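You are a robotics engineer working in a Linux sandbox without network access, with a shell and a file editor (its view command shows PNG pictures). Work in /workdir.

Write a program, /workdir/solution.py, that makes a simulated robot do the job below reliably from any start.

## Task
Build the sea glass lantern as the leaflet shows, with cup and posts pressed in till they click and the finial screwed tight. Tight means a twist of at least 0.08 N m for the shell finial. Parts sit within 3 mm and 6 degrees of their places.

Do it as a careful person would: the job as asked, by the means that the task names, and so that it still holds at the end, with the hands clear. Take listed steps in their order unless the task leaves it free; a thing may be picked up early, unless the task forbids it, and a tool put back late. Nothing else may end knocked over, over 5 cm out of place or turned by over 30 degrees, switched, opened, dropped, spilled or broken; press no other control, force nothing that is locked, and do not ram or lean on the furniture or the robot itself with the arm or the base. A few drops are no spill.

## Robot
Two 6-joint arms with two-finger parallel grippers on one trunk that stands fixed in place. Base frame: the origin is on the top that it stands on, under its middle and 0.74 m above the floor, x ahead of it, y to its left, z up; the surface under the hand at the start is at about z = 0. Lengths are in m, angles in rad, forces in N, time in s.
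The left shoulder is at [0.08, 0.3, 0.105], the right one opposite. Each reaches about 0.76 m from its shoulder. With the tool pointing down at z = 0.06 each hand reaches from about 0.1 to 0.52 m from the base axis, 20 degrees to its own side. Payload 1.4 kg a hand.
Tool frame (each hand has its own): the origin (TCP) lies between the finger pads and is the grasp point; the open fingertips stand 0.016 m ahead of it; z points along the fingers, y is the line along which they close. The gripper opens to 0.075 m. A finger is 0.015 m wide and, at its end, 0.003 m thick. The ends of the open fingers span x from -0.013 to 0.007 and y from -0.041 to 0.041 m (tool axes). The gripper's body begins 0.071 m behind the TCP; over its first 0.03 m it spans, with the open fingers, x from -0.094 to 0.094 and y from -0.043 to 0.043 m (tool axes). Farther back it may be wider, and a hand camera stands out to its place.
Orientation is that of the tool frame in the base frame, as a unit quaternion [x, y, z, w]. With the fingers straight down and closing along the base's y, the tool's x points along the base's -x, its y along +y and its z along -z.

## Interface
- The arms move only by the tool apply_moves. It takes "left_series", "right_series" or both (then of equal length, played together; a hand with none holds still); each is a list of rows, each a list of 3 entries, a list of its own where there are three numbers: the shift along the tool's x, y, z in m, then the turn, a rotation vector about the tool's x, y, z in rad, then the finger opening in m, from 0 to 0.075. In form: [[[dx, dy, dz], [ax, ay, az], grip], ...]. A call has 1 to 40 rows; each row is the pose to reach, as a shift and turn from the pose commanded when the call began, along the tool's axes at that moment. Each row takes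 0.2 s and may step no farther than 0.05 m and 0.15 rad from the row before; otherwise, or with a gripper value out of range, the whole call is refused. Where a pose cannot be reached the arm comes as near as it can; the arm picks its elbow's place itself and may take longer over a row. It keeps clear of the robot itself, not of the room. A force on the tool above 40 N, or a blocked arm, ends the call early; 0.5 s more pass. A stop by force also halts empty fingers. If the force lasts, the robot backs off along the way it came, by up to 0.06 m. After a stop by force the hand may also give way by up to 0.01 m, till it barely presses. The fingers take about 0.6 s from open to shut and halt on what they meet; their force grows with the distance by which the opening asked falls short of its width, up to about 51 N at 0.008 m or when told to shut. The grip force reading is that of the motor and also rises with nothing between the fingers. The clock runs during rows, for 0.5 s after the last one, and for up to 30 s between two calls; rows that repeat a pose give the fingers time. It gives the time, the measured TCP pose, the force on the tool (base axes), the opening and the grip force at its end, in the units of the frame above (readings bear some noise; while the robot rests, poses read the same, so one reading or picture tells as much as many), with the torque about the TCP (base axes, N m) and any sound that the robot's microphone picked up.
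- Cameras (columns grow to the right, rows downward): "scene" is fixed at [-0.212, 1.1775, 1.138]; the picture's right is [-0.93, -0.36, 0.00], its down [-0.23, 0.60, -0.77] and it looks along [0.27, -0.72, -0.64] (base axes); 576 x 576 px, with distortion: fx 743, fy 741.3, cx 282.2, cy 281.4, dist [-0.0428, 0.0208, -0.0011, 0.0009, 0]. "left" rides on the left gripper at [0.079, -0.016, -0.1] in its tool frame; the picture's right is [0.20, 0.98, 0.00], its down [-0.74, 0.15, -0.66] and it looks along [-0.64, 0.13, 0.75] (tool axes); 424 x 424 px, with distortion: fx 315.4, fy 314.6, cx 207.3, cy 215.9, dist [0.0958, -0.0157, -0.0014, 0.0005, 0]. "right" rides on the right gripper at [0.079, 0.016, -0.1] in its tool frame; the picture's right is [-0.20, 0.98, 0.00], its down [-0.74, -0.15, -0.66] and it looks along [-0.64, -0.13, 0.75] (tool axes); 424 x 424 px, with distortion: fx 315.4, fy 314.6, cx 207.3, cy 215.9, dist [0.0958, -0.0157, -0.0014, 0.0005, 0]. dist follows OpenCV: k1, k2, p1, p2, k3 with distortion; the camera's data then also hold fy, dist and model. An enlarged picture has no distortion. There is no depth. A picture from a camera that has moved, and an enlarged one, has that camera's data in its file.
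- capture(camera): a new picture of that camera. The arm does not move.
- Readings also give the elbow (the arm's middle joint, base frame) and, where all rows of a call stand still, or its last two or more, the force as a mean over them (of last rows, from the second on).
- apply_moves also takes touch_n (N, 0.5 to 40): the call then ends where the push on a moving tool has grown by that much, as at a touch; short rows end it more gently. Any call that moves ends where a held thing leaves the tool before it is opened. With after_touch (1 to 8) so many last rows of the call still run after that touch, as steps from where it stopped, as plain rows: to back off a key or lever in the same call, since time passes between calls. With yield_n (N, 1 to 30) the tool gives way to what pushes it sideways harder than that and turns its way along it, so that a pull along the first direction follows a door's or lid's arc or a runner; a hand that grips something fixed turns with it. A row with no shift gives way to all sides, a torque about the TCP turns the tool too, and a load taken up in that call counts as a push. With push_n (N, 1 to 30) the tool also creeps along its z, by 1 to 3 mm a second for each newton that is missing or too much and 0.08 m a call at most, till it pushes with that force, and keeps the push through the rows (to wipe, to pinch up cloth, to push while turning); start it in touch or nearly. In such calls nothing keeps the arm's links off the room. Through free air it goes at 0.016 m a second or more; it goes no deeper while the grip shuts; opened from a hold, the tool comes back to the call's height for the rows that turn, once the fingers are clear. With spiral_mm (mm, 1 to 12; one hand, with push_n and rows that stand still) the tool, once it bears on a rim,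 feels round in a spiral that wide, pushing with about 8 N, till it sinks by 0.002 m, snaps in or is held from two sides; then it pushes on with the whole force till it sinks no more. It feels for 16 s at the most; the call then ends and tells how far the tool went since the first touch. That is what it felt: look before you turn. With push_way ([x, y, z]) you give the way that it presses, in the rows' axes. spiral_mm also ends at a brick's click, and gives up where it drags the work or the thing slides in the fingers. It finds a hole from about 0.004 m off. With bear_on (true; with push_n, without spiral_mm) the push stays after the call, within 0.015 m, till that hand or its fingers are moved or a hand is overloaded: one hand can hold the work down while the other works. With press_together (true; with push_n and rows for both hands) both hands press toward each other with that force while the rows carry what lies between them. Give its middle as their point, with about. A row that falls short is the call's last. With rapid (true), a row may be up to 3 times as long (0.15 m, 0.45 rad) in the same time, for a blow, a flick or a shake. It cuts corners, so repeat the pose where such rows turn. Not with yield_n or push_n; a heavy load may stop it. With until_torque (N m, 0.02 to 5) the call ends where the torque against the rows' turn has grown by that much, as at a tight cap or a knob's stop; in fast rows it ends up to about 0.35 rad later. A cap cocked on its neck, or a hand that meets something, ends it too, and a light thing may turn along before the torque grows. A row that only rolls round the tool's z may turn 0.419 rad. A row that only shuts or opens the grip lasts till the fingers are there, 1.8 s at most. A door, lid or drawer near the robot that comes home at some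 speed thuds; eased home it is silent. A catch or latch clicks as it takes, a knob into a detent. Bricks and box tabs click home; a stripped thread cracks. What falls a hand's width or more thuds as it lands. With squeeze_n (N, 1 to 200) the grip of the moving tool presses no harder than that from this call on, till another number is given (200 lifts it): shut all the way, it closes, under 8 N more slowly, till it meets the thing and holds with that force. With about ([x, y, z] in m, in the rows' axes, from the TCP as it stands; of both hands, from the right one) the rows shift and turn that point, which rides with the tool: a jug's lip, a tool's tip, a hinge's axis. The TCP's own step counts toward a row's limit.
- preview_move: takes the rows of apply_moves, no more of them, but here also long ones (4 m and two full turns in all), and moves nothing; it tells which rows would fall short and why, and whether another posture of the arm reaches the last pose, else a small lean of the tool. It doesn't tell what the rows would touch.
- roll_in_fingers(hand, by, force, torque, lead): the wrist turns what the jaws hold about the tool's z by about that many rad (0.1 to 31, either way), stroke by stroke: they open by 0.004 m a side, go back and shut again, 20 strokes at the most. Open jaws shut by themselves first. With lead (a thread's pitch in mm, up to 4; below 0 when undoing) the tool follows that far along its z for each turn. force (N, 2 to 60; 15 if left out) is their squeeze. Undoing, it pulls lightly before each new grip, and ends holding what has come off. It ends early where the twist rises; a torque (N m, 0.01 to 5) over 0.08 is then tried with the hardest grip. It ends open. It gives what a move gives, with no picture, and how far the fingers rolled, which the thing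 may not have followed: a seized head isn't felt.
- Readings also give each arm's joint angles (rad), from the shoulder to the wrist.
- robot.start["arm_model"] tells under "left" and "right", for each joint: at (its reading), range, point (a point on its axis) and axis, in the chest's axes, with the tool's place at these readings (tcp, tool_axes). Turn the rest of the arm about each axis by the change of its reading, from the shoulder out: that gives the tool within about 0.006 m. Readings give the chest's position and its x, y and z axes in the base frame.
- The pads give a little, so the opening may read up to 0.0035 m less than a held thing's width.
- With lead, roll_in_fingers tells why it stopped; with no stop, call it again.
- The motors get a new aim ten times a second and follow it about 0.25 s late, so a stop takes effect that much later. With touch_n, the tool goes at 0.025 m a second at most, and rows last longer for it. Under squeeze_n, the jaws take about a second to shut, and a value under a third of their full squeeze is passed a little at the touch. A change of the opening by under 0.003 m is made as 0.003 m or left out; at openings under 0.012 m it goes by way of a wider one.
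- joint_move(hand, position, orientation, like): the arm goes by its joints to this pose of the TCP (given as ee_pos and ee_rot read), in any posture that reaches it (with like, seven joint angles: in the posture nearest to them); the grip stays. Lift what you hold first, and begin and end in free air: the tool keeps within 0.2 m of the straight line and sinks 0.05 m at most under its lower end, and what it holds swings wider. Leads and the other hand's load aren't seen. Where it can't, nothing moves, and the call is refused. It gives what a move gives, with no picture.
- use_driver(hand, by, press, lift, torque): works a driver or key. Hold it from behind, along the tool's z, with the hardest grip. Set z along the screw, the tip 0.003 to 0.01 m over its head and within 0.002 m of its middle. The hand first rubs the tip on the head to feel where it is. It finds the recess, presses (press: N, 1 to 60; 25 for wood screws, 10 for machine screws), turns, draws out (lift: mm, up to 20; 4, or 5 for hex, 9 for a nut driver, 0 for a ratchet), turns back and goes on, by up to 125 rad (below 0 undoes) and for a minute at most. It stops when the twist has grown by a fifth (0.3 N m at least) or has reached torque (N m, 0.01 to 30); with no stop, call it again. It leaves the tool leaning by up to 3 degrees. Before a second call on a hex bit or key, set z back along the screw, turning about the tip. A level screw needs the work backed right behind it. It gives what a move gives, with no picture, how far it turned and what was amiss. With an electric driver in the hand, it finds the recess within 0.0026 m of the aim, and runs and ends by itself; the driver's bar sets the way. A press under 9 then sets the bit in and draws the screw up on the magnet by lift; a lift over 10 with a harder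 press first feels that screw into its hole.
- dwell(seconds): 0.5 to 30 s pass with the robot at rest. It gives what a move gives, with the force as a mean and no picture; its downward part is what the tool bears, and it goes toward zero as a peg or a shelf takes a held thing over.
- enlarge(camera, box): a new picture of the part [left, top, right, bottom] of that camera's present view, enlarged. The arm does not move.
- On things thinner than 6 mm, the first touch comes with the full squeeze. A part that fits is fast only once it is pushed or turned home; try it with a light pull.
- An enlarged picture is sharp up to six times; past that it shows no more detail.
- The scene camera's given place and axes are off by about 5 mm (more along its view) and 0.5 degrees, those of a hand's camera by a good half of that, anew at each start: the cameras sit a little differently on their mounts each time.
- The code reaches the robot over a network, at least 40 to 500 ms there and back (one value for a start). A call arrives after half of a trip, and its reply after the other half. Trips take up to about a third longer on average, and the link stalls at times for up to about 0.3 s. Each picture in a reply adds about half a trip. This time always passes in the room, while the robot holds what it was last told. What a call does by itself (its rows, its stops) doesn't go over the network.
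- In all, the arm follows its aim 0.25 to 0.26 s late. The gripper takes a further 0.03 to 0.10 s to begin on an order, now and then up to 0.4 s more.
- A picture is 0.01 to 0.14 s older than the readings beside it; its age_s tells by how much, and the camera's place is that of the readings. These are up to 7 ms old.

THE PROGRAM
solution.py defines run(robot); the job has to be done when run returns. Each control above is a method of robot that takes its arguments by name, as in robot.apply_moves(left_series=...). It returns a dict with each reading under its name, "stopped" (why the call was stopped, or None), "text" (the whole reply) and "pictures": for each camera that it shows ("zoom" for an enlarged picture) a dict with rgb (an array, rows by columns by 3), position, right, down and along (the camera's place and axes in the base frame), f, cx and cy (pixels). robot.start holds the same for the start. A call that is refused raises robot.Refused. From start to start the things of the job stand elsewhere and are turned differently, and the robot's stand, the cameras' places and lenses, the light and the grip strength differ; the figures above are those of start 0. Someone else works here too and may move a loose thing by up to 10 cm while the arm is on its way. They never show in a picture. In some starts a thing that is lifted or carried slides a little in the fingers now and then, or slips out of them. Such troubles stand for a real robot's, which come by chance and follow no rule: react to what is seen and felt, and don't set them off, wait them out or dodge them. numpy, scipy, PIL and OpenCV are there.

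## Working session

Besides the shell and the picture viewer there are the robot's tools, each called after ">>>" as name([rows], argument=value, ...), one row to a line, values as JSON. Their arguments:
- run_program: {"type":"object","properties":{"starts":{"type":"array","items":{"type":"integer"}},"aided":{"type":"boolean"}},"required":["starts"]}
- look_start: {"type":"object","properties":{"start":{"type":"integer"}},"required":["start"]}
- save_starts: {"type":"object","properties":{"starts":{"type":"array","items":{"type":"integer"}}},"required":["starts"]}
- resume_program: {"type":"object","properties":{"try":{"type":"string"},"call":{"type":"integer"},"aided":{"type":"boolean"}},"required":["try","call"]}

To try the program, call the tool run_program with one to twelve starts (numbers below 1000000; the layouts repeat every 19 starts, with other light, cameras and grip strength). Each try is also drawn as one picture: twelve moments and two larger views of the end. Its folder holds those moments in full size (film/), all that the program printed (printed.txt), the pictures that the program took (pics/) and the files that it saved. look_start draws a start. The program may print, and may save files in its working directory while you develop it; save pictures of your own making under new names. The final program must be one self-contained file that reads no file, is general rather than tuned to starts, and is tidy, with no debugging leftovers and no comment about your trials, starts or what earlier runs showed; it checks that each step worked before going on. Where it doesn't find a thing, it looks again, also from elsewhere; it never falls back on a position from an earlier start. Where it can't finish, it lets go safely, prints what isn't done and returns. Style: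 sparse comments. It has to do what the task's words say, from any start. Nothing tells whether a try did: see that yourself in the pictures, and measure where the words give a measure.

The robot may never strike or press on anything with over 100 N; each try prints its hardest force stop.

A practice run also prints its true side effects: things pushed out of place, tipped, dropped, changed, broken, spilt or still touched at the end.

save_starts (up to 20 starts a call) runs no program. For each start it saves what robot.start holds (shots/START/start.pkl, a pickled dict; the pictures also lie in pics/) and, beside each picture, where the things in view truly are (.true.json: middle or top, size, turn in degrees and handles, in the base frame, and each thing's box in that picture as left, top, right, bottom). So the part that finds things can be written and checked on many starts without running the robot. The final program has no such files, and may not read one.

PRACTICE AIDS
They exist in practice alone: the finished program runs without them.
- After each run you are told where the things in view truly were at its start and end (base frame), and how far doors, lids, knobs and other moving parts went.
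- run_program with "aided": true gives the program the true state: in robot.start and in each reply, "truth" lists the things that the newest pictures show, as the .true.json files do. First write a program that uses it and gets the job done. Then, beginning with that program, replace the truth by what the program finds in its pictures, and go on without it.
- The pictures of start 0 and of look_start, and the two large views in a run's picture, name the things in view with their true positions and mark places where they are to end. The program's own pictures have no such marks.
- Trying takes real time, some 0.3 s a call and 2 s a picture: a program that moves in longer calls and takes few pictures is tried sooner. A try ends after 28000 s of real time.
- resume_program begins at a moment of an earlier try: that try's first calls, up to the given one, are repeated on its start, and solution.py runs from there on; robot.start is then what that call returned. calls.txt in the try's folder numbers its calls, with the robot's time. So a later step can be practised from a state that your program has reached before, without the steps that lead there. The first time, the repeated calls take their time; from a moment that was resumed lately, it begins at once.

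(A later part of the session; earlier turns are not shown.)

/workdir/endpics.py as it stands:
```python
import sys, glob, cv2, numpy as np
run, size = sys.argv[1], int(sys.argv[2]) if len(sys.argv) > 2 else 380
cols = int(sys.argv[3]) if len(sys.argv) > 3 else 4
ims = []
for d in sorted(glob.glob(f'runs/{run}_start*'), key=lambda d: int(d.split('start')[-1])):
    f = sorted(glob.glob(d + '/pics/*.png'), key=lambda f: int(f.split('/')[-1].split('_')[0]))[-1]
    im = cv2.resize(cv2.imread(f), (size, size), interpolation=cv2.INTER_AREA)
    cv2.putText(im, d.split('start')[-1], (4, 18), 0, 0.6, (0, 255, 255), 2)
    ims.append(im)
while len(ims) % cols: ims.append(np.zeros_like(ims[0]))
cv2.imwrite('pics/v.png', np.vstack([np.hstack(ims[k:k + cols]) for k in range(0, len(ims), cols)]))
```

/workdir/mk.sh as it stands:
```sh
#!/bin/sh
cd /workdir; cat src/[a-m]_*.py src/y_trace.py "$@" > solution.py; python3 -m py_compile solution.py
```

```bash
cd /workdir && ./mk.sh; for s in 76 77 78 81; do echo "== $s"; grep -E "DROP |TROUBLE|anchored|CUT" runs/034_start$s/log.txt | cut -c1-110; done; sed -n '/DROP roof/,$p' runs/034_start81/log.txt | grep -E "take|relay|candidate.*True|miss|seated|verify|forget" | cut -c1-130; python3 endpics.py 034 300 4
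```

```text
== 76
 148 DROP cup offset [ 12.68 -52.91  24.47]
 152 TROUBLE the cup was not where it should be
 250 DROP candle offset [60.73 52.79 34.6 ]
 255 TROUBLE the candle was not where it should be
 856 DROP roof offset [-24.28   6.28  24.27]
 861 TROUBLE the roof was not where it should be
== 77
 102 TROUBLE the cup was not where it should be
 135 DROP cup offset [22.13  0.04 29.72]
 140 TROUBLE the cup was not where it should be
 205 DROP candle offset [10.86 37.63 35.68]
 210 TROUBLE the candle was not where it should be
 469    call 185 left CUT stopped in row 3 (left hand): the arm was blocked; the commanded pose is now the mea
 476    anchored [ 2.9   4.52 -8.29 -4.81  3.07  2.95]
 495    anchored [  7.4   -8.45  11.06  -9.94 -10.98  -4.19]
 799 DROP roof offset [ -1.88 -28.01  25.41]
 804 TROUBLE the roof was not where it should be
== 78
  88 DROP cup offset [ 38.4  -14.73  29.66]
  93 TROUBLE the cup was not where it should be
 164 DROP candle offset [68.96 14.97 36.51]
 169 TROUBLE the candle was not where it should be
 786 DROP roof offset [-30.85  26.52  29.19]
 792 TROUBLE the roof was not where it should be
== 81
 228 DROP cup offset [-27.41 -55.21  27.54]
 233 TROUBLE the cup was not where it should be
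 305 DROP candle offset [-13.45   3.68  32.21]
 311 TROUBLE the candle was not where it should be
 789 TROUBLE the pane was not where it should be
 798 TROUBLE the pane was not where it should be
 885 TROUBLE the pane was not where it should be
1042 DROP roof offset [ 1.42 13.04 25.96]
1048 TROUBLE the roof was not where it should be
1054    candidate 201 scene roof 0.240 -0.047 0.88 n 283 s 0 colour 0.63 shown 0.95 True
1059 take roof left tilt 26 [-1.07  0.22  1.36  1.13 -0.09 -0.17] 
1071    miss [-0.99  0.96  0.72  0.63 -4.62  3.73] gap 33.5 49.8
1108    seated [ 0.4   1.34  0.82 -0.18 -2.01  3.85] [1.7, -4.4, 3.4]
1114    verify [ 0.44  0.19  0.32 -3.34 -5.12 -0.61]
```

View /workdir/pics/v.png

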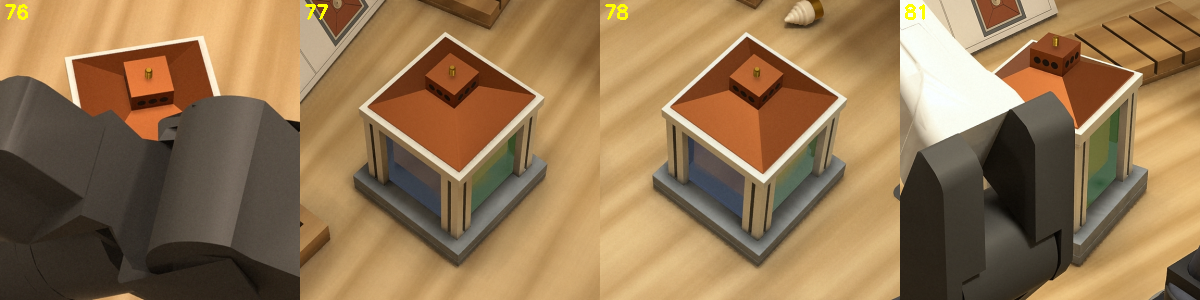

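```bash
cd /workdir && ls && cat mk.sh && wc -l src/*.py solution.py
```

```text
__pycache__
b1.txt
b2.txt
cal005.pkl
colours.pkl
dev.py
e1.pkl
e1.py
e2.pkl
ed.py
endpics.py
lib.py
mk.sh
mont.py
old
pics
pnp.pkl
poses.pkl
rel_a.pkl
rel_b.pkl
runs
self_b.pkl
self_p.pkl
self_x.pkl
self_x7.pkl
shots
solution.py
src
start0
sv.py
sv2.py
t_18.py
t_18b.py
t_a.py
t_aim.py
t_base.py
t_bias.py
t_bundle.py
t_bundle2.py
t_bundle3.py
t_cal.py
t_calls.py
t_ck.py
t_col.py
t_cut.py
t_dims.py
t_ent.py
t_feas.py
t_fin.py
t_fin2.py
t_fin3.py
t_fric.py
t_fric2.py
t_grip.py
t_idle.py
t_kin.py
t_kin2.py
t_lag.py
t_lay.py
t_leaf.py
t_model.py
t_off.py
t_pane.py
t_pnp.py
t_prof.py
t_reach.py
t_reach2.py
t_ref.py
t_rel.py
t_rep.py
t_rep6.py
t_replay.py
t_roof.py
t_rule.py
t_seed.py
t_self.py
t_self2.py
t_self3.py
t_self4.py
t_self5.py
t_self6.py
t_self7.py
t_st.py
t_surv.py
t_top.py
t_top2.py
t_tr.sh
t_tum.py
t_v1.py
t_wick.py
t_z.py
tools_layouts.py
vw.py
#!/bin/sh
cd /workdir; cat src/[a-m]_*.py src/y_trace.py "$@" > solution.py; python3 -m py_compile solution.py
   193 src/a_kin.py
   220 src/b_shape.py
   285 src/c_world.py
   209 src/d_see.py
   153 src/d_spot.py
   288 src/e_plan.py
   150 src/f_rig.py
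   197 src/h_work.py
   157 src/h_zfind.py
   254 src/i_build.py
   135 src/j_screw.py
   161 src/k_job.py
    62 src/x_collect.py
    43 src/x_collect2.py
    20 src/x_collect3.py
    47 src/x_drop.py
    14 src/x_fin.py
    11 src/x_fric.py
    35 src/x_one.py
    40 src/x_pos.py
    21 src/x_prev.py
    36 src/x_rig.py
    19 src/x_seed.py
    55 src/x_self.py
    18 src/x_settle.py
    17 src/x_survey.py
     8 src/x_survey2.py
    47 src/x_tumble.py
    13 src/x_two.py
    91 src/y_trace.py
  2493 solution.py
  5492 total
```

```bash
cd /workdir && grep -n "TROUBLE\|STEP\|step" runs/034_start81/log.txt | head -60
```

```text
152: 233 TROUBLE the cup was not where it should be
197: 311 TROUBLE the candle was not where it should be
439: 789 TROUBLE the pane was not where it should be
449: 798 TROUBLE the pane was not where it should be
493: 885 TROUBLE the pane was not where it should be
568:1048 TROUBLE the roof was not where it should be
```

```bash
cd /workdir && sed -n 405,530p runs/034_start81/log.txt | cut -c1-220
```

```text
 724    hover [ 1.11  0.1   1.31  1.35 -0.36 -0.74] tilt 31
 730    see 157 right base 0.96 n322 s3 OK
 730    see 157 right pane 0.90 n120 s16 OK
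 730    sight right [True, True] [ -5.4   -1.03 119.82   2.04  21.73   0.26] +-1.60
 742    see 158 right base 0.98 n272 s3 OK
 742    see 158 right pane 0.91 n158 s4 OK
 742    sight right [True, True] [ -2.57   0.14 114.81   1.29  26.01   6.15] +-0.99
 744    see 159 scene base 0.95 n1361 s2 OK
 744    see 159 scene pane 0.83 n268 s91 NO
 744    again pane 1.00 n279 s2 True
 744    sight scene [True, True] [  2.55   1.02 106.29   5.53  -8.06   2.32] +-0.90
 746    see 160 left base 0.97 n951 s6 OK
 746    see 160 left pane 1.00 n118 s4 OK
 746    sight left [True, True] [  3.01   0.6  105.96   4.99  -9.72   5.35] +-0.21
 749    aimed [ -0.53   0.1  110.85  -5.41   2.45   0.79]
 751    down to 108.0 [ -0.81   0.38 106.9   -7.98   6.19  -3.24] [-0.4, 0.3, -0.3]
 753    down to 103.0 [  0.34  -0.25 102.4    1.93  -0.62  -4.44] [-1.2, 0.3, -0.2]
 755    down to 98.0 [-0.65  0.5  96.93  0.26  0.47  2.63] [1.8, 3.6, 3.4]
 758    down to 93.0 [-0.19  0.33 94.54  5.   -2.79  6.46] [0.3, 0.4, -0.7]
 761    down to 88.0 [-0.12  0.04 87.88 -0.58  0.33 -0.1 ] [0.5, 3.3, 2.6]
 764    down to 65.9 [-0.59 -0.16 64.37 -6.67  4.85 -2.33] [2.4, 2.4, 1.7]
 769    down to 43.9 [ 0.69 -0.67 42.02 -9.3   2.13 -3.53] [1.2, 3.0, 1.6]
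 773    down to 22.0 [-0.58 -0.39 20.79 -7.21  2.34 -0.23] [1.9, 2.8, 1.7]
 777    down to 0.0 [-0.28 -0.76  0.7  -6.34  2.25  0.81] [0.2, 3.0, 0.1]
 779    seated [-0.27 -0.61  0.53  0.14 -0.63  0.99] [0.0, 3.9, 3.7]
 784    see 161 right base 0.95 n1132 s9 OK
 784    see 161 right pane 0.99 n82 s0 OK
 785    see 162 scene base 0.95 n1577 s3 OK
 785    see 162 scene pane 0.99 n157 s0 OK
 785    verify [-0.04 -0.18  0.72 -2.02  0.78  6.95]
 785 CHECKPOINT left5 call 424
 785 take pane right tilt 36 [-0.34 -0.09  2.18  0.45  0.1   0.15] 
 788    see 163 right pane block 0.18 n327 s1 NO
 789    again pane block 0.60 n288 s25 False
 789 TROUBLE the pane was not where it should be
 789 CHECKPOINT trouble426 call 426
 789 RECOVER pane pane block [ 0.37 -0.4   0.01]
 791    see 164 right pane block 0.53 n174 s40 NO
 791    again pane block 0.74 n212 s13 False
 796    see 165 left pane block 0.76 n186 s27 OK
 796    inspect pane [(False, False), (True, True)]
 796 take pane right tilt 37 [-0.33 -0.12  2.21  0.44  0.1   0.17] 
 798    see 166 right pane block 0.37 n300 s67 NO
 798    again pane block 0.70 n275 s49 False
 798 TROUBLE the pane was not where it should be
 798 CHECKPOINT trouble432 call 432
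 798 RECOVER pane pane block [ 0.37 -0.4   0.01]
 801    see 167 right pane block 0.61 n244 s33 NO
 801    again pane block 0.84 n243 s22 True
 803    see 168 left pane block 0.95 n194 s11 OK
 803    inspect pane [(True, True), (True, True)]
 803 take pane right tilt 41 [-0.28 -0.19  2.27  0.36  0.07  0.14] 
 806    see 169 right pane block 0.79 n320 s58 OK
 808    see 170 right pane block 0.75 n335 s14 OK
 812    miss [ 0.46 -0.09  0.98  8.85  2.35 -2.32] gap 2.2 49.8
 815    hover [ 0.78 -0.19  1.64  1.33  0.62  0.97] tilt 40
 832    see 171 right base 0.97 n243 s2 OK
 832    see 171 right pane 0.99 n132 s1 OK
 832    sight right [True, True] [  0.85  -1.72 125.56 -22.4   -9.55  -3.13] +-1.42
 834    see 172 scene base 0.77 n1219 s1 OK
 834    see 172 scene pane 1.00 n219 s6 OK
 834    sight scene [True, True] [  0.55  -0.17 125.26 -16.63  -9.73   5.2 ] +-0.38
 839    see 173 right base 0.98 n258 s1 OK
 840    see 173 right pane 0.99 n139 s1 OK
 840    sight right [True, True] [  0.2    0.11 112.82   3.26  -1.14   2.33] +-0.54
 841    see 174 scene base 0.77 n1247 s1 OK
 841    see 174 scene pane 1.00 n227 s4 OK
 841    sight scene [True, True] [  0.35  -0.39 112.81   3.17  -2.33   4.07] +-0.25
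 841    aimed [  0.35  -0.39 112.81   3.17  -2.33   4.07]
 844    down to 108.0 [  1.28  -0.28 107.84   1.24  -4.49   2.64] [2.2, 0.6, 1.5]
 846    down to 103.0 [ -0.86   0.79 102.48   3.     3.1   -7.74] [2.9, 0.4, 2.2]
 848    down to 98.0 [-0.04 -0.68 97.32 -3.55  2.29 -1.77] [1.6, 1.7, 1.5]
 851    down to 93.0 [ 0.7  -0.72 92.73 -4.46 -0.12 -0.13] [3.4, 1.5, 2.0]
 854    down to 88.0 [-0.21  0.11 87.78  1.27 -3.21  1.14] [3.1, 0.4, 1.4]
 858    down to 65.8 [-0.04 -0.45 66.45 -2.32  0.09 -3.36] [1.3, 0.5, 0.3]
 862    down to 43.9 [ 0.26 -0.79 43.22 -4.12  1.02  2.34] [3.3, 0.4, 2.0]
 866    down to 21.9 [-0.52  0.28 21.72 -3.95  2.39 -2.08] [2.6, 0.2, 1.0]
 871    down to 0.0 [ 0.51 -0.59  0.84 -0.84 -1.38 -0.28] [0.9, -0.5, 3.4]
 874    seated [ 0.36 -0.37  0.54 -0.9   0.38 -3.3 ] [1.6, -2.6, 4.9]
 879    see 175 right base 0.95 n889 s5 OK
 879    see 175 right pane 0.94 n36 s0 OK
 881    see 176 scene base 0.77 n1331 s1 OK
 881    see 176 scene pane 0.99 n104 s0 OK
 881    verify [ 0.03  0.1   0.66  2.59  0.44 -1.68]
 881 CHECKPOINT left4 call 466
 881 take pane right tilt 46 [-0.15 -0.24  2.37  0.23 -0.    0.  ] 
 885    see 177 right pane block 0.65 n213 s8 NO
 885    again pane block 0.67 n212 s4 False
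 885 TROUBLE the pane was not where it should be
 885 CHECKPOINT trouble468 call 468
 885 RECOVER pane pane block [ 0.38 -0.35  0.01]
 887    see 178 right pane block 0.99 n117 s10 OK
 891    see 179 left pane block 0.98 n107 s11 OK
 892    inspect pane [(True, True), (True, True)]
 892 take pane right tilt 46 [-0.11 -0.24  2.37  0.23 -0.05  0.02] 
 893    see 180 right pane block 0.99 n212 s3 OK
 896    see 181 right pane block 0.99 n211 s5 OK
 899    miss [ 1.22  0.24  0.38 -3.65  4.23  3.09] gap 2.2 49.9
 902    hover [0.61 0.14 1.34 1.37 0.75 1.14] tilt 45
 918    see 182 right base 0.83 n75 s1 OK
 918    see 182 right pane 0.97 n129 s0 OK
 918    sight right [True, True] [  0.36  -0.61 127.16  -3.22   1.74  -0.79] +-1.46
 929    see 183 right base 0.95 n159 s3 OK
 929    see 183 right pane 1.00 n125 s1 OK
 929    sight right [True, True] [  0.38  -0.14 114.3   -2.23   3.6   -1.56] +-0.97
 930    see 184 scene base 0.98 n949 s3 OK
 930    see 184 scene pane 1.00 n205 s7 OK
 930    sight scene [True, True] [  0.68  -0.86 114.67  -5.14  -0.39   3.  ] +-0.23
 932    see 185 left base 0.99 n573 s3 OK
 932    see 185 left pane 0.97 n154 s12 OK
 932    sight left [True, True] [  0.62  -0.63 114.5   -6.32  -2.36   4.4 ] +-0.14
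 940    aimed [  0.27   0.68 110.21  -3.14   8.51  -3.54]
 942    down to 108.0 [  0.22  -1.58 107.6   -4.05  -2.61  -6.23] [4.7, 1.1, 2.4]
 943    down to 103.0 [  0.41  -1.31 103.87  -4.42  -1.85  -1.21] [1.7, 1.3, 1.8]
 946    down to 98.0 [ 0.46 -0.08 96.08  1.48  3.07 -7.53] [4.1, 1.1, 3.1]
 948    down to 93.0 [ 0.39 -0.69 92.21 -3.48  3.1  -5.71] [3.2, 0.7, 1.6]
 951    down to 88.0 [-0.34  0.4  87.99 -0.58 -4.2   1.61] [3.9, 1.5, 2.1]
 955    down to 66.0 [ 0.88 -0.77 65.46 -5.21  3.27  1.94] [2.0, 1.6, 0.3]
 959    down to 44.0 [-0.43  0.23 43.65 -4.49  5.5  -6.14] [4.1, 0.1, 1.6]
 963    down to 22.0 [-0.28  0.2  20.04 -1.    2.41 -5.64] [1.8, 1.9, 1.5]
 967    down to 0.0 [ 0.23  0.2   0.57  0.05  0.12 -5.85] [0.6, -0.1, 1.6]
 970    seated [ 0.2   0.18  0.16 -0.11 -0.23 -2.71] [0.6, -0.2, 5.6]
 975    see 186 right base 0.96 n469 s9 OK
 975    see 186 right pane 0.93 n27 s0 OK
 977    see 187 scene base 0.99 n1404 s10 OK
 977    see 187 scene pane 1.00 n76 s1 OK
```

```bash
cd /workdir && cat src/h_work.py src/i_build.py
```

```text
# ---------------------------------------------------------------- handling things

BUMPED = spread(0.008, 0, 0, 5)
SLIDING = np.array([0.0015, 0.0002, 0.0015, 0.005, 0.04, 0.005])
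SET_DOWN = spread(0.003, 0.0003, 0.3, 3)


class Worker:
    """Looks at things, takes them and sets them down."""

    def __init__(self, robot):
        self.rig = Rig(robot)
        self.world, self.random = self.rig.world, np.random.default_rng(0)

    def known(self, kind):
        return [body for body in self.world.things() if body.kind == kind]

    def corners(self, bodies):
        return np.vstack([apply(self.world.pose(body), body.shape.corners) for body in bodies])

    def see(self, picture, bodies):
        """Fit a group of bodies to a picture. It may have been shifted a little on the table or in the fingers."""
        world, root = self.world, bodies[0]
        seen = observe(world, picture, bodies)
        if seen is not None:  # DEBUG
            note('   see', picture.number, picture.camera, '%s %.2f n%d s%.0f' % world.last, 'OK' if seen else 'NO')  # DEBUG
        if seen is False and root.root is root:
            P = world.P.copy()
            if root.parent in HANDS:
                world.doubt(root, 4 * SLIDING, np.eye(4))
            else:
                world.doubt(root, BUMPED, flat_pose(*world.pose(root)[:3, 3]))
            seen = bool(observe(world, picture, bodies, 0.8, 90))
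            world.P = world.P if seen else P
            note('   again', '%s %.2f n%d s%.0f' % world.last, seen)  # DEBUG
        return seen

    def look(self, camera, *groups, points=None, margin=0.012):
        """Take a picture of groups of bodies and fit each group in turn."""
        points = self.corners(sum(groups, [])) if points is None else points
        picture = self.rig.picture(camera, points, margin)
        seen = [self.see(picture, group) for group in groups]
        sketch(self.world, picture, text=str(seen))  # DEBUG
        return seen

    def in_view(self, camera, points, but=()):
        eye, lens = self.world.pose(self.world.cameras[camera]), self.rig.lenses[camera]
        ahead = apply(inverse(eye), points)[:, 2] > 0.05
        return ahead & lens.shows(lens.pixels(eye, points), 10) & ~self.world.hidden(points, camera, eye[:3, 3], but)

    def park(self, hand):
        if np.abs(self.world.joints(hand) - home(hand)).max() > 0.1:
            self.rig.travel(hand, home(hand))

    def swept(self, hand, postures):
        """Balls that fill the arm in all these postures."""
        balls, radii = arm_balls(self.world.arm(hand), np.asarray(postures), OPEN)
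        balls = np.c_[balls.reshape(-1, 3), np.tile(radii, len(balls))]
        return balls[balls[:, 3] > 0.005]

    def make_way(self, hand, postures):
        """If the other arm is near these postures, send it home, or farther aside."""
        world, idle, swept = self.world, other(hand), self.swept(hand, postures)
        if Room(world, idle, skip=world.things(), balls=swept).clearance(world.joints(idle))[0] < 0.015:
            outward = 1 if idle == 'left' else -1
            berths = home(idle) + [(outward * swing, -rise, 0, 0, 0, 0) for rise in (0, 0.3, 0.6) for swing in (0, 0.4, 0.8, 1.2)]
            self.rig.travel(idle, berths[np.minimum(Room(world, idle, balls=swept).clearance(berths), 0.025).argmax()])

    def go(self, hand, q, later=()):
        self.make_way(hand, [q, *later])
        try:
            cut = self.rig.travel(hand, q)
        except NoWay:
            self.park(other(hand))
            cut = self.rig.travel(hand, q)
        if cut:
            raise Failed(f'the {hand} arm was stopped on its way')

    def watch(self, hand, points, cost, distances=(0.2, 0.36), heights=(15, 70), balls=None, but=()):
        """Bring a camera to a place that shows the points well; cost rates postures and places."""
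        world = self.world
        q, eyes = vantages(world, hand, np.mean(points, 0), distances, heights, self.random)
        costs = cost(q, eyes) + 0.1 * np.linalg.norm((q - world.joints(hand)) * JOINT_COST, axis=1)
        order = np.argsort(costs)[:200]
        order = order[Room(world, hand, balls=balls).clearance(q[order]) > 0.025][:30] if len(order) else order
        hidden = [world.hidden(points, hand, eyes[k], but, [other(hand)]).mean() for k in order]
        for k in order[np.argsort(costs[order] + 3 * np.array(hidden))][:3]:
            try:
                return not self.rig.travel(hand, q[k])
            except NoWay:
                continue
        return False

    def take(self, body, grasp):
        """Go to the body, look again, grip it and lift it."""
        world, rig, hand, handling = self.world, self.rig, grasp.hand, HANDLING[body.kind]

        def target():
            return skewed(body.shape, world.pose(body), grasp.skew) @ grasp.tool

        note('take', body, hand, 'tilt %.0f' % (tilt_of(target() @ pose(R=DOWN)) / DEGREE), grasp.postures[1], grasp.skew or '')  # DEBUG
        body.grasps.append(grasp)
        rig.grip[hand] = handling.opening
        self.go(hand, grasp.postures[0], grasp.postures)
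        if not self.look(hand, world.family(body.root), points=self.corners([body]), margin=0.03)[0]:
            raise Astray(body)
        stopped = rig.slide(hand, backed_off(target(), 0.03))
        seen = self.look(hand, world.family(body.root), points=self.corners([body]), margin=0.02)[0]
        if stopped or seen is False or rig.slide(hand, target(), 0.3):
            self.withdraw(hand, handling.opening)
            raise Astray(body)
        rig.nudge(hand, target(), within=0.0009, tries=3)
        miss = difference(inverse(target()) @ world.pose(hand), np.eye(4))
        if np.linalg.norm(miss[:3]) < 0.007:
            rig.set_grip(hand, 0.0, squeeze_n=handling.squeeze)
        note('   miss', miss * 1000, 'gap %.1f' % (world.gap[hand] * 1000), rig.reply[hand + '_grasp_force'])  # DEBUG
        if not rig.holds(hand, body):
            self.withdraw(hand, handling.opening)
            raise Astray(body)
        local = inverse(grasp.tool @ nudged(np.eye(4), miss * (1, 0, 1, 0, 1, 0)))
        rise = handling.entry + HOVER if body.root.kind == 'base' else handling.lift
        world.put(body, local, np.array([0.0012, 0.0005, 0.0012, 0.012, 0.03, 0.012]) * (1 + 5 * abs(grasp.skew)), hand, np.eye(4))
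        if handling.lift:
            self.lift(hand, rise)

    def slide_in_reach(self, hand, T, pace=0.4):
        """Move the tool straight toward a pose, as far as the arm reaches."""
        way = line(self.world.pose(hand), T, 8)
        reached = np.cumprod(self.world.arm(hand).reach(way[1:])[1] > 0.01 - LIMIT_ROOM).sum()
        self.rig.slide(hand, way[reached], pace)

    def lift(self, hand, by):
        self.slide_in_reach(hand, shifted(self.world.pose(hand), by * UP), 0.25)

    def withdraw(self, hand, opening):
        self.rig.set_grip(hand, opening)
        self.slide_in_reach(hand, backed_off(self.world.pose(hand)))

    def release(self, body, parent, local, sigmas):
        hand = body.parent
        self.world.put(body, local, sigmas, parent, flat_pose(*local[:3, 3]))
        body.checked = True
        self.withdraw(hand, HANDLING[body.kind].opening)

    def vacant(self, spots, room, but=None, foot=0.05):
        world = self.world
        gaps = [thing.shape.distance(apply(inverse(world.pose(thing)), spots)) for thing in world.things() if thing is not but]
        gaps += [np.linalg.norm(spots - place, axis=1) - foot for place in (*FOOT.values(), POLE[0, :3])]
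        return (np.min(gaps, 0) > room) & world.on_table(spots) & (spots[:, 1] > world.wall)

    def free_spots(self, body):
        """Places on the table with room for the body, the roomy and near ones first."""
        world, here = self.world, self.world.pose(body)[:3, 3] * (1, 1, 0)
        spots = np.vstack([apply(world.pose(body), body.shape.middle) * (1, 1, 0),
                           list(itertools.product(np.arange(0.14, 0.46, 0.04), np.arange(-0.38, 0.39, 0.04), [0]))])
        spots = spots[self.vacant(spots + 0.01 * UP, body.shape.radius + 0.002, body, foot=0.07)]
        cramped, chosen = ~self.vacant(spots + 0.01 * UP, body.shape.radius + 0.02, body, foot=0.12), []
        for spot in spots[np.argsort(np.linalg.norm(spots - here, axis=1) + 0.3 * cramped)]:
            if all(np.linalg.norm(spot - taken) > 0.1 for taken in chosen):
                chosen.append(spot)
        return chosen[:6]

    def set_down(self, body, rest):
        """Put a held body on the table."""
        world, rig, hand = self.world, self.rig, body.parent
        tool = rest @ inverse(world.local(body))
        self.go(hand, world.arm(hand).solve(shifted(tool, 0.03 * UP)))
        world.doubt(body, SLIDING, np.eye(4))
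        self.look(hand, [body])
        tool = rest @ inverse(world.local(body))
        rig.slide(hand, shifted(tool, 0.003 * UP), 0.25)
        rig.creep(hand, shifted(tool, -0.002 * UP))
        self.release(body, None, rest, SET_DOWN)
        if not self.look(hand, [body], margin=0.03)[0]:
            raise Astray(body)

    def relay(self, body, goals):
        """Lay the body down anew, in a pose from which it can be taken to one of the goals."""
        world = self.world
        rests = np.array([flat_pose(*spot, yaw) @ rest for spot in self.free_spots(body) for rest in rests_of(body.kind)[:2]
                          for yaw in np.arange(8) * math.pi / 4]).reshape(-1, 4, 4)
        costs = np.linalg.norm(rests[:, :2, 3] - world.pose(body)[:2, 3], axis=1) + [ease(world, body.kind, rest, goals) for rest in rests]
        rests = rests[np.argsort(costs)[:np.isfinite(costs).sum()]]
        # The closing fingers swing the light finial into line with them, so a tight spot may be reached askew.
        skews = (0.0, 0.15, -0.15, 0.3, -0.3) if body.kind == 'finial' else (0.0,)
        for skew, first in itertools.product(skews, range(0, len(rests), 6)):
            good = [rest for rest in rests[first:first + 6] if plan_grasp(world, body, goals, start=rest)]
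            options = variants(body.shape, np.reshape(good, (-1, 4, 4))).reshape(-1, 4, 4)
            grasp = good and plan_grasp(world, body, options, skew=skew)
            if grasp:
                note('relay', body, options[grasp.goal][:3, 3], options[grasp.goal][:3, 2])  # DEBUG
                if body.parent not in HANDS:
                    self.take(body, grasp)
                return self.set_down(body, options[grasp.goal])
        raise Failed(f'no arm can take the {body} to its place')


# ---------------------------------------------------------------- putting parts in their places

# For each kind, the part that bears it and its places on that part.
SEATS = {'cup': ('base', flat_pose(0, 0, BASE_TOP)[None]), 'candle': ('cup', flat_pose(0, 0, CUP_FLOOR)[None]),
         'post': ('base', pose(square(PITCH, SOCKET_FLOOR))),
         'pane': ('base', np.array([flat_pose(0, 0, 0, k * math.pi / 2) @ flat_pose(0, PITCH, BASE_TOP) for k in (0, 2, 1, 3)])),
         'frame': ('base', flat_pose(0, 0, SOCKET_FLOOR + POST_SHOULDER)[None]), 'roof': ('frame', flat_pose(0, 0, 0.004)[None]),
         'finial': ('roof', flat_pose(0, 0, ROOF_TOP)[None])}
Seat = collections.namedtuple('Seat', 'host local')


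def seat_play(body):
    """How far a part may stray from its seat when the fingers open."""
    return spread(0.0003, 0.0015, 0.3, 0.3) if body.kind == 'pane' else spread(0.001, 0.002, 1.5, 2)


def seats_on_base(kind):
    host, seats = SEATS[kind]
    return seats if host == 'base' else seats_on_base(host)[0] @ seats


class Fitter(Finder):
    """Puts parts on the base."""

    @property
    def base(self):
        return self.world.all('base')[0]

    @property
    def panes(self):
        """The two blue panes, then the two green ones."""
        return sorted(self.world.all('pane'), key=lambda pane: -pane.blueness)

    def stands(self):
        """Poses for the base from which the arms reach all seats, the best first."""
        world, now = self.world, self.world.pose(self.base)
        steps = [(0.0, 0.0)] + [r * p[:2] for r in (0.022, 0.045, 0.07, 0.1) for p in circle(1, 0, 12)]
        stands, costs = [now], [-0.25]
        for step, slack in itertools.product(steps, (-0.15, 0, 0.15)):
            x, y = now[:2, 3] + step
            by = wrap(math.atan2(y - FOOT['right'][1], x - FOOT['right'][0]) + math.pi / 4 + slack - yaw_of(now), math.pi / 2)
            stands.append(flat_pose(x, y, 0, yaw_of(now) + by))
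            costs.append(0.3 * abs(by) + 4 * np.linalg.norm(step))
        stands, costs = np.array(stands), np.array(costs)
        for kind in ('post', 'pane', 'frame', 'roof'):
            some = self.known(kind)[::3]
            for body in some:
                goals = variants(body.shape, stands[:, None] @ seats_on_base(kind))
                costs += ease(world, kind, world.pose(body), goals).max(1) / len(some)
        rest = [body for body in world.things() if body not in world.family(self.base) and body.parent is None]
        around = np.vstack([apply(world.pose(body), body.shape.skin) for body in rest] + [POLE[:1, :3] + circle(0.065, 0)]
                           + [FOOT[hand] + rectangle(x, 0.04, 0) for hand in HANDS for x in (0.03, 0.05)]) * (1, 1, 0) + 0.012 * UP
        for k in np.flatnonzero(np.isfinite(costs))[1:]:
            gaps = self.base.shape.distance(apply(inverse(line(now, stands[k], 8)), around)).min(1)
            costs[k] += np.inf if gaps[1:].min() < min(0.008, gaps[0]) else 20 * max(0.035 - gaps[-1], 0)
        return [stands[k] for k in np.argsort(costs) if np.isfinite(costs[k])]

    def serves(self, stand):
        """Whether the panes, which are the hardest to place, can reach all their seats on a base that stands there."""
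        return all(plan_grasp(self.world, pane, variants(pane.shape, stand @ seat), spare=0.008)
                   for seat in SEATS['pane'][1] for pane in self.known('pane')[::3])

    def place_base(self):
        """Slide and turn the base till all its seats are in good reach."""
        world, rig, base = self.world, self.rig, self.base
        for _ in range(4):
            now = world.pose(base)
            for stand in filter(self.serves, self.stands()[:40]):
                if np.allclose(stand, now):
                    return
                grasp = plan_grasp(world, base, stand[None], hover=0.0)
                if grasp:
                    break
            else:
                raise Failed('there is no place for the base from which its seats are in reach')
            note('base from', now[:2, 3] * 1000, 'by', difference(stand, now) * 1000)  # DEBUG
            self.take(base, grasp)
            hand, grip, arm = grasp.hand, inverse(world.local(base)), world.arm(grasp.hand)
            way = arm.solve(line(world.pose(base), shifted(stand, world.pose(base)[2, 3] * UP), 12)[1:] @ grip)
            self.make_way(hand, way[::2])
            rig.follow(hand, way, 0.25)
            for _ in range(3):
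                lag = np.clip(arm.solve(stand @ grip) - world.joints(hand), -0.06, 0.06)
                rig.send(hand, np.linspace(rig.aim[hand], rig.aim[hand] + lag, 5)[1:])
            rig.relax(hand)
            T = world.pose(base)
            self.release(base, None, flat_pose(*T[:2, 3], 0, yaw_of(T)), spread(0.006, 0.0002, 0.1, 5))
            if not self.look(hand, world.family(base))[0]:
                raise Astray(base)
            note('base missed by', difference(world.pose(base), stand) * 1000)  # DEBUG

    def place(self, seat):
        return self.world.pose(seat.host) @ seat.local

    def offset(self, body, seat):
        return difference(self.world.pose(body), self.place(seat))

    def over(self, body, seat, rise):
        """The tool pose that holds the body that far above its seat."""
        return shifted(self.place(seat), rise * UP) @ inverse(self.world.local(body))

    def meeting(self, body, seat):
        """Points on the foot of a held body, and where they are to enter."""
        foot = body.shape.corners[body.shape.corners[:, 2] < 0.012]
        mouth = shifted(self.place(seat), HANDLING[body.kind].entry * UP)
        return np.vstack([apply(self.world.pose(body), foot), apply(mouth, foot)])

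    def sight_in(self, body, seat, margin=0.025, last_try=False):
        """Look at a held body together with its seat, with every camera that has them in view."""
        world, hand, points = self.world, body.parent, self.meeting(body, seat)
        verdicts = []
        for camera in (hand, 'scene', other(hand)):
            if camera == hand or self.in_view(camera, points, [body, seat.host]).mean() > 0.5:
                verdicts.append(self.look(camera, world.family(self.base), [body], points=points, margin=margin if camera == hand else 0.03))
                note('   sight', camera, verdicts[-1], self.offset(body, seat) * 1000, '+-%.2f' % (1000 * world.doubt_between(body, seat.host, points.mean(0))[0]))  # DEBUG
        for thing, seen in zip((self.base, body), zip(*verdicts)):
            if False in seen and True not in seen:
                if last_try:
                    raise Astray(thing)
                self.call_observer(body, seat)
                return self.sight_in(body, seat, 0.1, True)

    def call_observer(self, body, seat):
        """Bring the other hand's camera to where it looks across the direction that is most in doubt."""
        world, hand, points = self.world, body.parent, self.meeting(body, seat)
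        middle = points.mean(0)
        doubtful = world.doubt_between(body, seat.host, middle)[1]
        tools = [self.over(body, seat, 0), backed_off(self.over(body, seat, 0)), world.pose(hand)]

        def cost(q, eyes):
            return 2 * (unit(eyes - middle) @ doubtful) ** 2 + 3 * np.linalg.norm(eyes - middle, axis=1)

        self.watch(other(hand), points, cost, (0.16, 0.4), (15, 55), self.swept(hand, world.arm(hand).solve(np.array(tools))), [body, seat.host])

    def aim_at(self, body, seat, scatter):
        """Bring a held body just above the mouth of its seat, off by a chance amount. Gives that amount."""
        rig, hand, entry = self.rig, body.parent, HANDLING[body.kind].entry
        stray = np.r_[self.random.normal(0, scatter, 2), 0]
        rig.slide(hand, self.over(body, seat, entry + 0.007), 0.2)
        rig.creep(hand, shifted(self.over(body, seat, entry + 0.004), stray))
        self.sight_in(body, seat)
        rig.nudge(hand, shifted(self.over(body, seat, entry + 0.002), stray), self.world.local(body)[:3, 3])
        note('   aimed', self.offset(body, seat) * 1000)  # DEBUG
        return stray

    def enter(self, body, seat):
        """Lower a held body from above its seat till it has slipped in."""
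        world, rig, hand, entry = self.world, self.rig, body.parent, HANDLING[body.kind].entry
        depth = 0.022 if body.kind == 'pane' else entry
        self.sight_in(body, seat, 0.1)
        for attempt in range(7):
            if attempt in (1, 4) or (attempt == 0 and world.doubt_between(body, seat.host, self.place(seat)[:3, 3])[0] > 0.002):
                self.call_observer(body, seat)
            stray = self.aim_at(body, seat, 0.0003 * max(attempt - 1, 0))
            for rise in np.linspace(entry - 0.002, entry - depth, int(depth / 0.006) + 2):
                rig.creep(hand, shifted(self.over(body, seat, rise), stray))
                note('   down to %.1f' % (rise * 1000), self.offset(body, seat) * 1000, rig.reply[hand + '_force'])  # DEBUG
                if self.offset(body, seat)[2] > rise + 0.005:
                    break
            if self.offset(body, seat)[2] < entry - 0.55 * depth:
                return
            rig.slide(hand, self.over(body, seat, entry + 0.01), 0.2)
            world.doubt(body, SLIDING, np.eye(4))
        raise Failed(f'the {body} would not go into its place')

    def press(self, body):
        """Press a held body home, a little harder each time. True if it clicked."""
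        rig, hand = self.rig, body.parent
        rest, force = rig.aim[hand], 0
        for more in (10, 17, 24, 31, 37):
            if rig.clicked:
                break
            if rig.lean(hand, rest, self.world.pose(body)[:3, 3], force, more):
                return rig.clicked
            force = more
            note('   press', force, rig.reply[hand + '_force'], rig.clicked)  # DEBUG
        rig.lean(hand, rest, self.world.pose(body)[:3, 3], force, 0)
        return rig.clicked

    def free_seats(self, body):
        """The places on its host that are still open to a part. Panes of one colour go opposite each other."""
        world, (host, places) = self.world, SEATS[body.kind]
        if body.kind == 'pane':
            places = places[:2] if body in self.panes[:2] else places[2:]
        taken = [world.local(part)[:3, 3] for part in world.children(self.base) if part.kind == body.kind and part.seated]
        places = [place for place in places if all(np.linalg.norm(place[:3, 3] - spot) > 0.02 for spot in taken)]
        return variants(body.shape, np.array(places)).reshape(-1, 4, 4)

    def fetch(self, body):
        """Take a part and hold it above one of its places. Gives that seat."""
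        world, host = self.world, self.known(SEATS[body.kind][0])[0]
        options = self.free_seats(body)
        grasp = plan_grasp(world, body, world.pose(host) @ options)
        if not grasp:
            self.relay(body, world.pose(host) @ options)
            grasp = plan_grasp(world, body, world.pose(host) @ options)
        if not grasp:
            raise Failed(f'no arm can take the {body} to its place')
        hand, seat = grasp.hand, Seat(host, options[grasp.goal])
        if body.parent not in HANDS:
            self.take(body, grasp)
        hover = world.arm(hand).solve(self.over(body, seat, HANDLING[body.kind].entry + HOVER))
        note('   hover', hover, 'tilt %.0f' % (tilt_of(world.arm(hand).forward(hover) @ pose(R=DOWN)) / DEGREE))  # DEBUG
        self.go(hand, hover)
        world.doubt(body, SLIDING, np.eye(4))
        return seat

    def lower(self, body, seat):
        """Take a part that has entered its seat all the way down."""
        rig, hand = self.rig, body.parent
        if body.kind == 'pane':
            for rise in np.linspace(self.offset(body, seat)[2], 0, 5)[1:]:
                rig.slide(hand, self.over(body, seat, rise), 0.2)
                note('   down to %.1f' % (rise * 1000), self.offset(body, seat) * 1000, rig.reply[hand + '_force'])  # DEBUG
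                if self.offset(body, seat)[2] > rise + 0.008:
                    if self.offset(body, seat)[2] > PANE_HEIGHT / 2:
                        raise Failed('the pane stuck in its grooves')
                    # It is the grip that makes it bind: let go, it slides the rest of the way.
                    return rig.relax(hand)
        rig.creep(hand, self.over(body, seat, -0.002))
        if body.kind in CLICKING and not self.press(body):
            raise Failed(f'the {body} did not click')

    def sits(self, body):
        """Whether a part that was put on the base is within bounds of a seat."""
        goals = variants(body.shape, seats_on_base(body.kind)).reshape(-1, 4, 4)
        misses = np.array([difference(self.world.local(body), goal) for goal in goals])
        limits = np.array([0.003, 0.003, 0.0035, 0.09, 0.09, 0.09 if body.shape.period else np.inf])
        misses[:, 2] = np.maximum(misses[:, 2], 0)
        return (np.abs(misses) < limits).all(1).any()

    def seat(self, body):
        """Fetch a part, put it in its place and see that it is there."""
        world, rig, base = self.world, self.rig, self.base
        seat = self.fetch(body)
        hand = body.parent
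        rig.clicked = False
        try:
            self.enter(body, seat)
            self.lower(body, seat)
        except Failed:
            if rig.holds(hand, body):
                self.lift(hand, max(HANDLING[body.kind].entry + HOVER - self.offset(body, seat)[2], 0))
            raise
        note('   seated', self.offset(body, seat) * 1000, rig.reply[hand + '_force'])  # DEBUG
        self.release(body, base, inverse(world.pose(base)) @ self.place(seat), seat_play(body))
        body.seated = True
        seen = [self.look(camera, world.family(base), [body], points=self.corners([body]), margin=0.025)[1] for camera in (hand, 'scene')]
        note('   verify', self.offset(body, seat) * 1000)  # DEBUG
        trace_truth(self, body)  # DEBUG
        if True not in seen or not self.sits(body):
            raise Astray(body)
```

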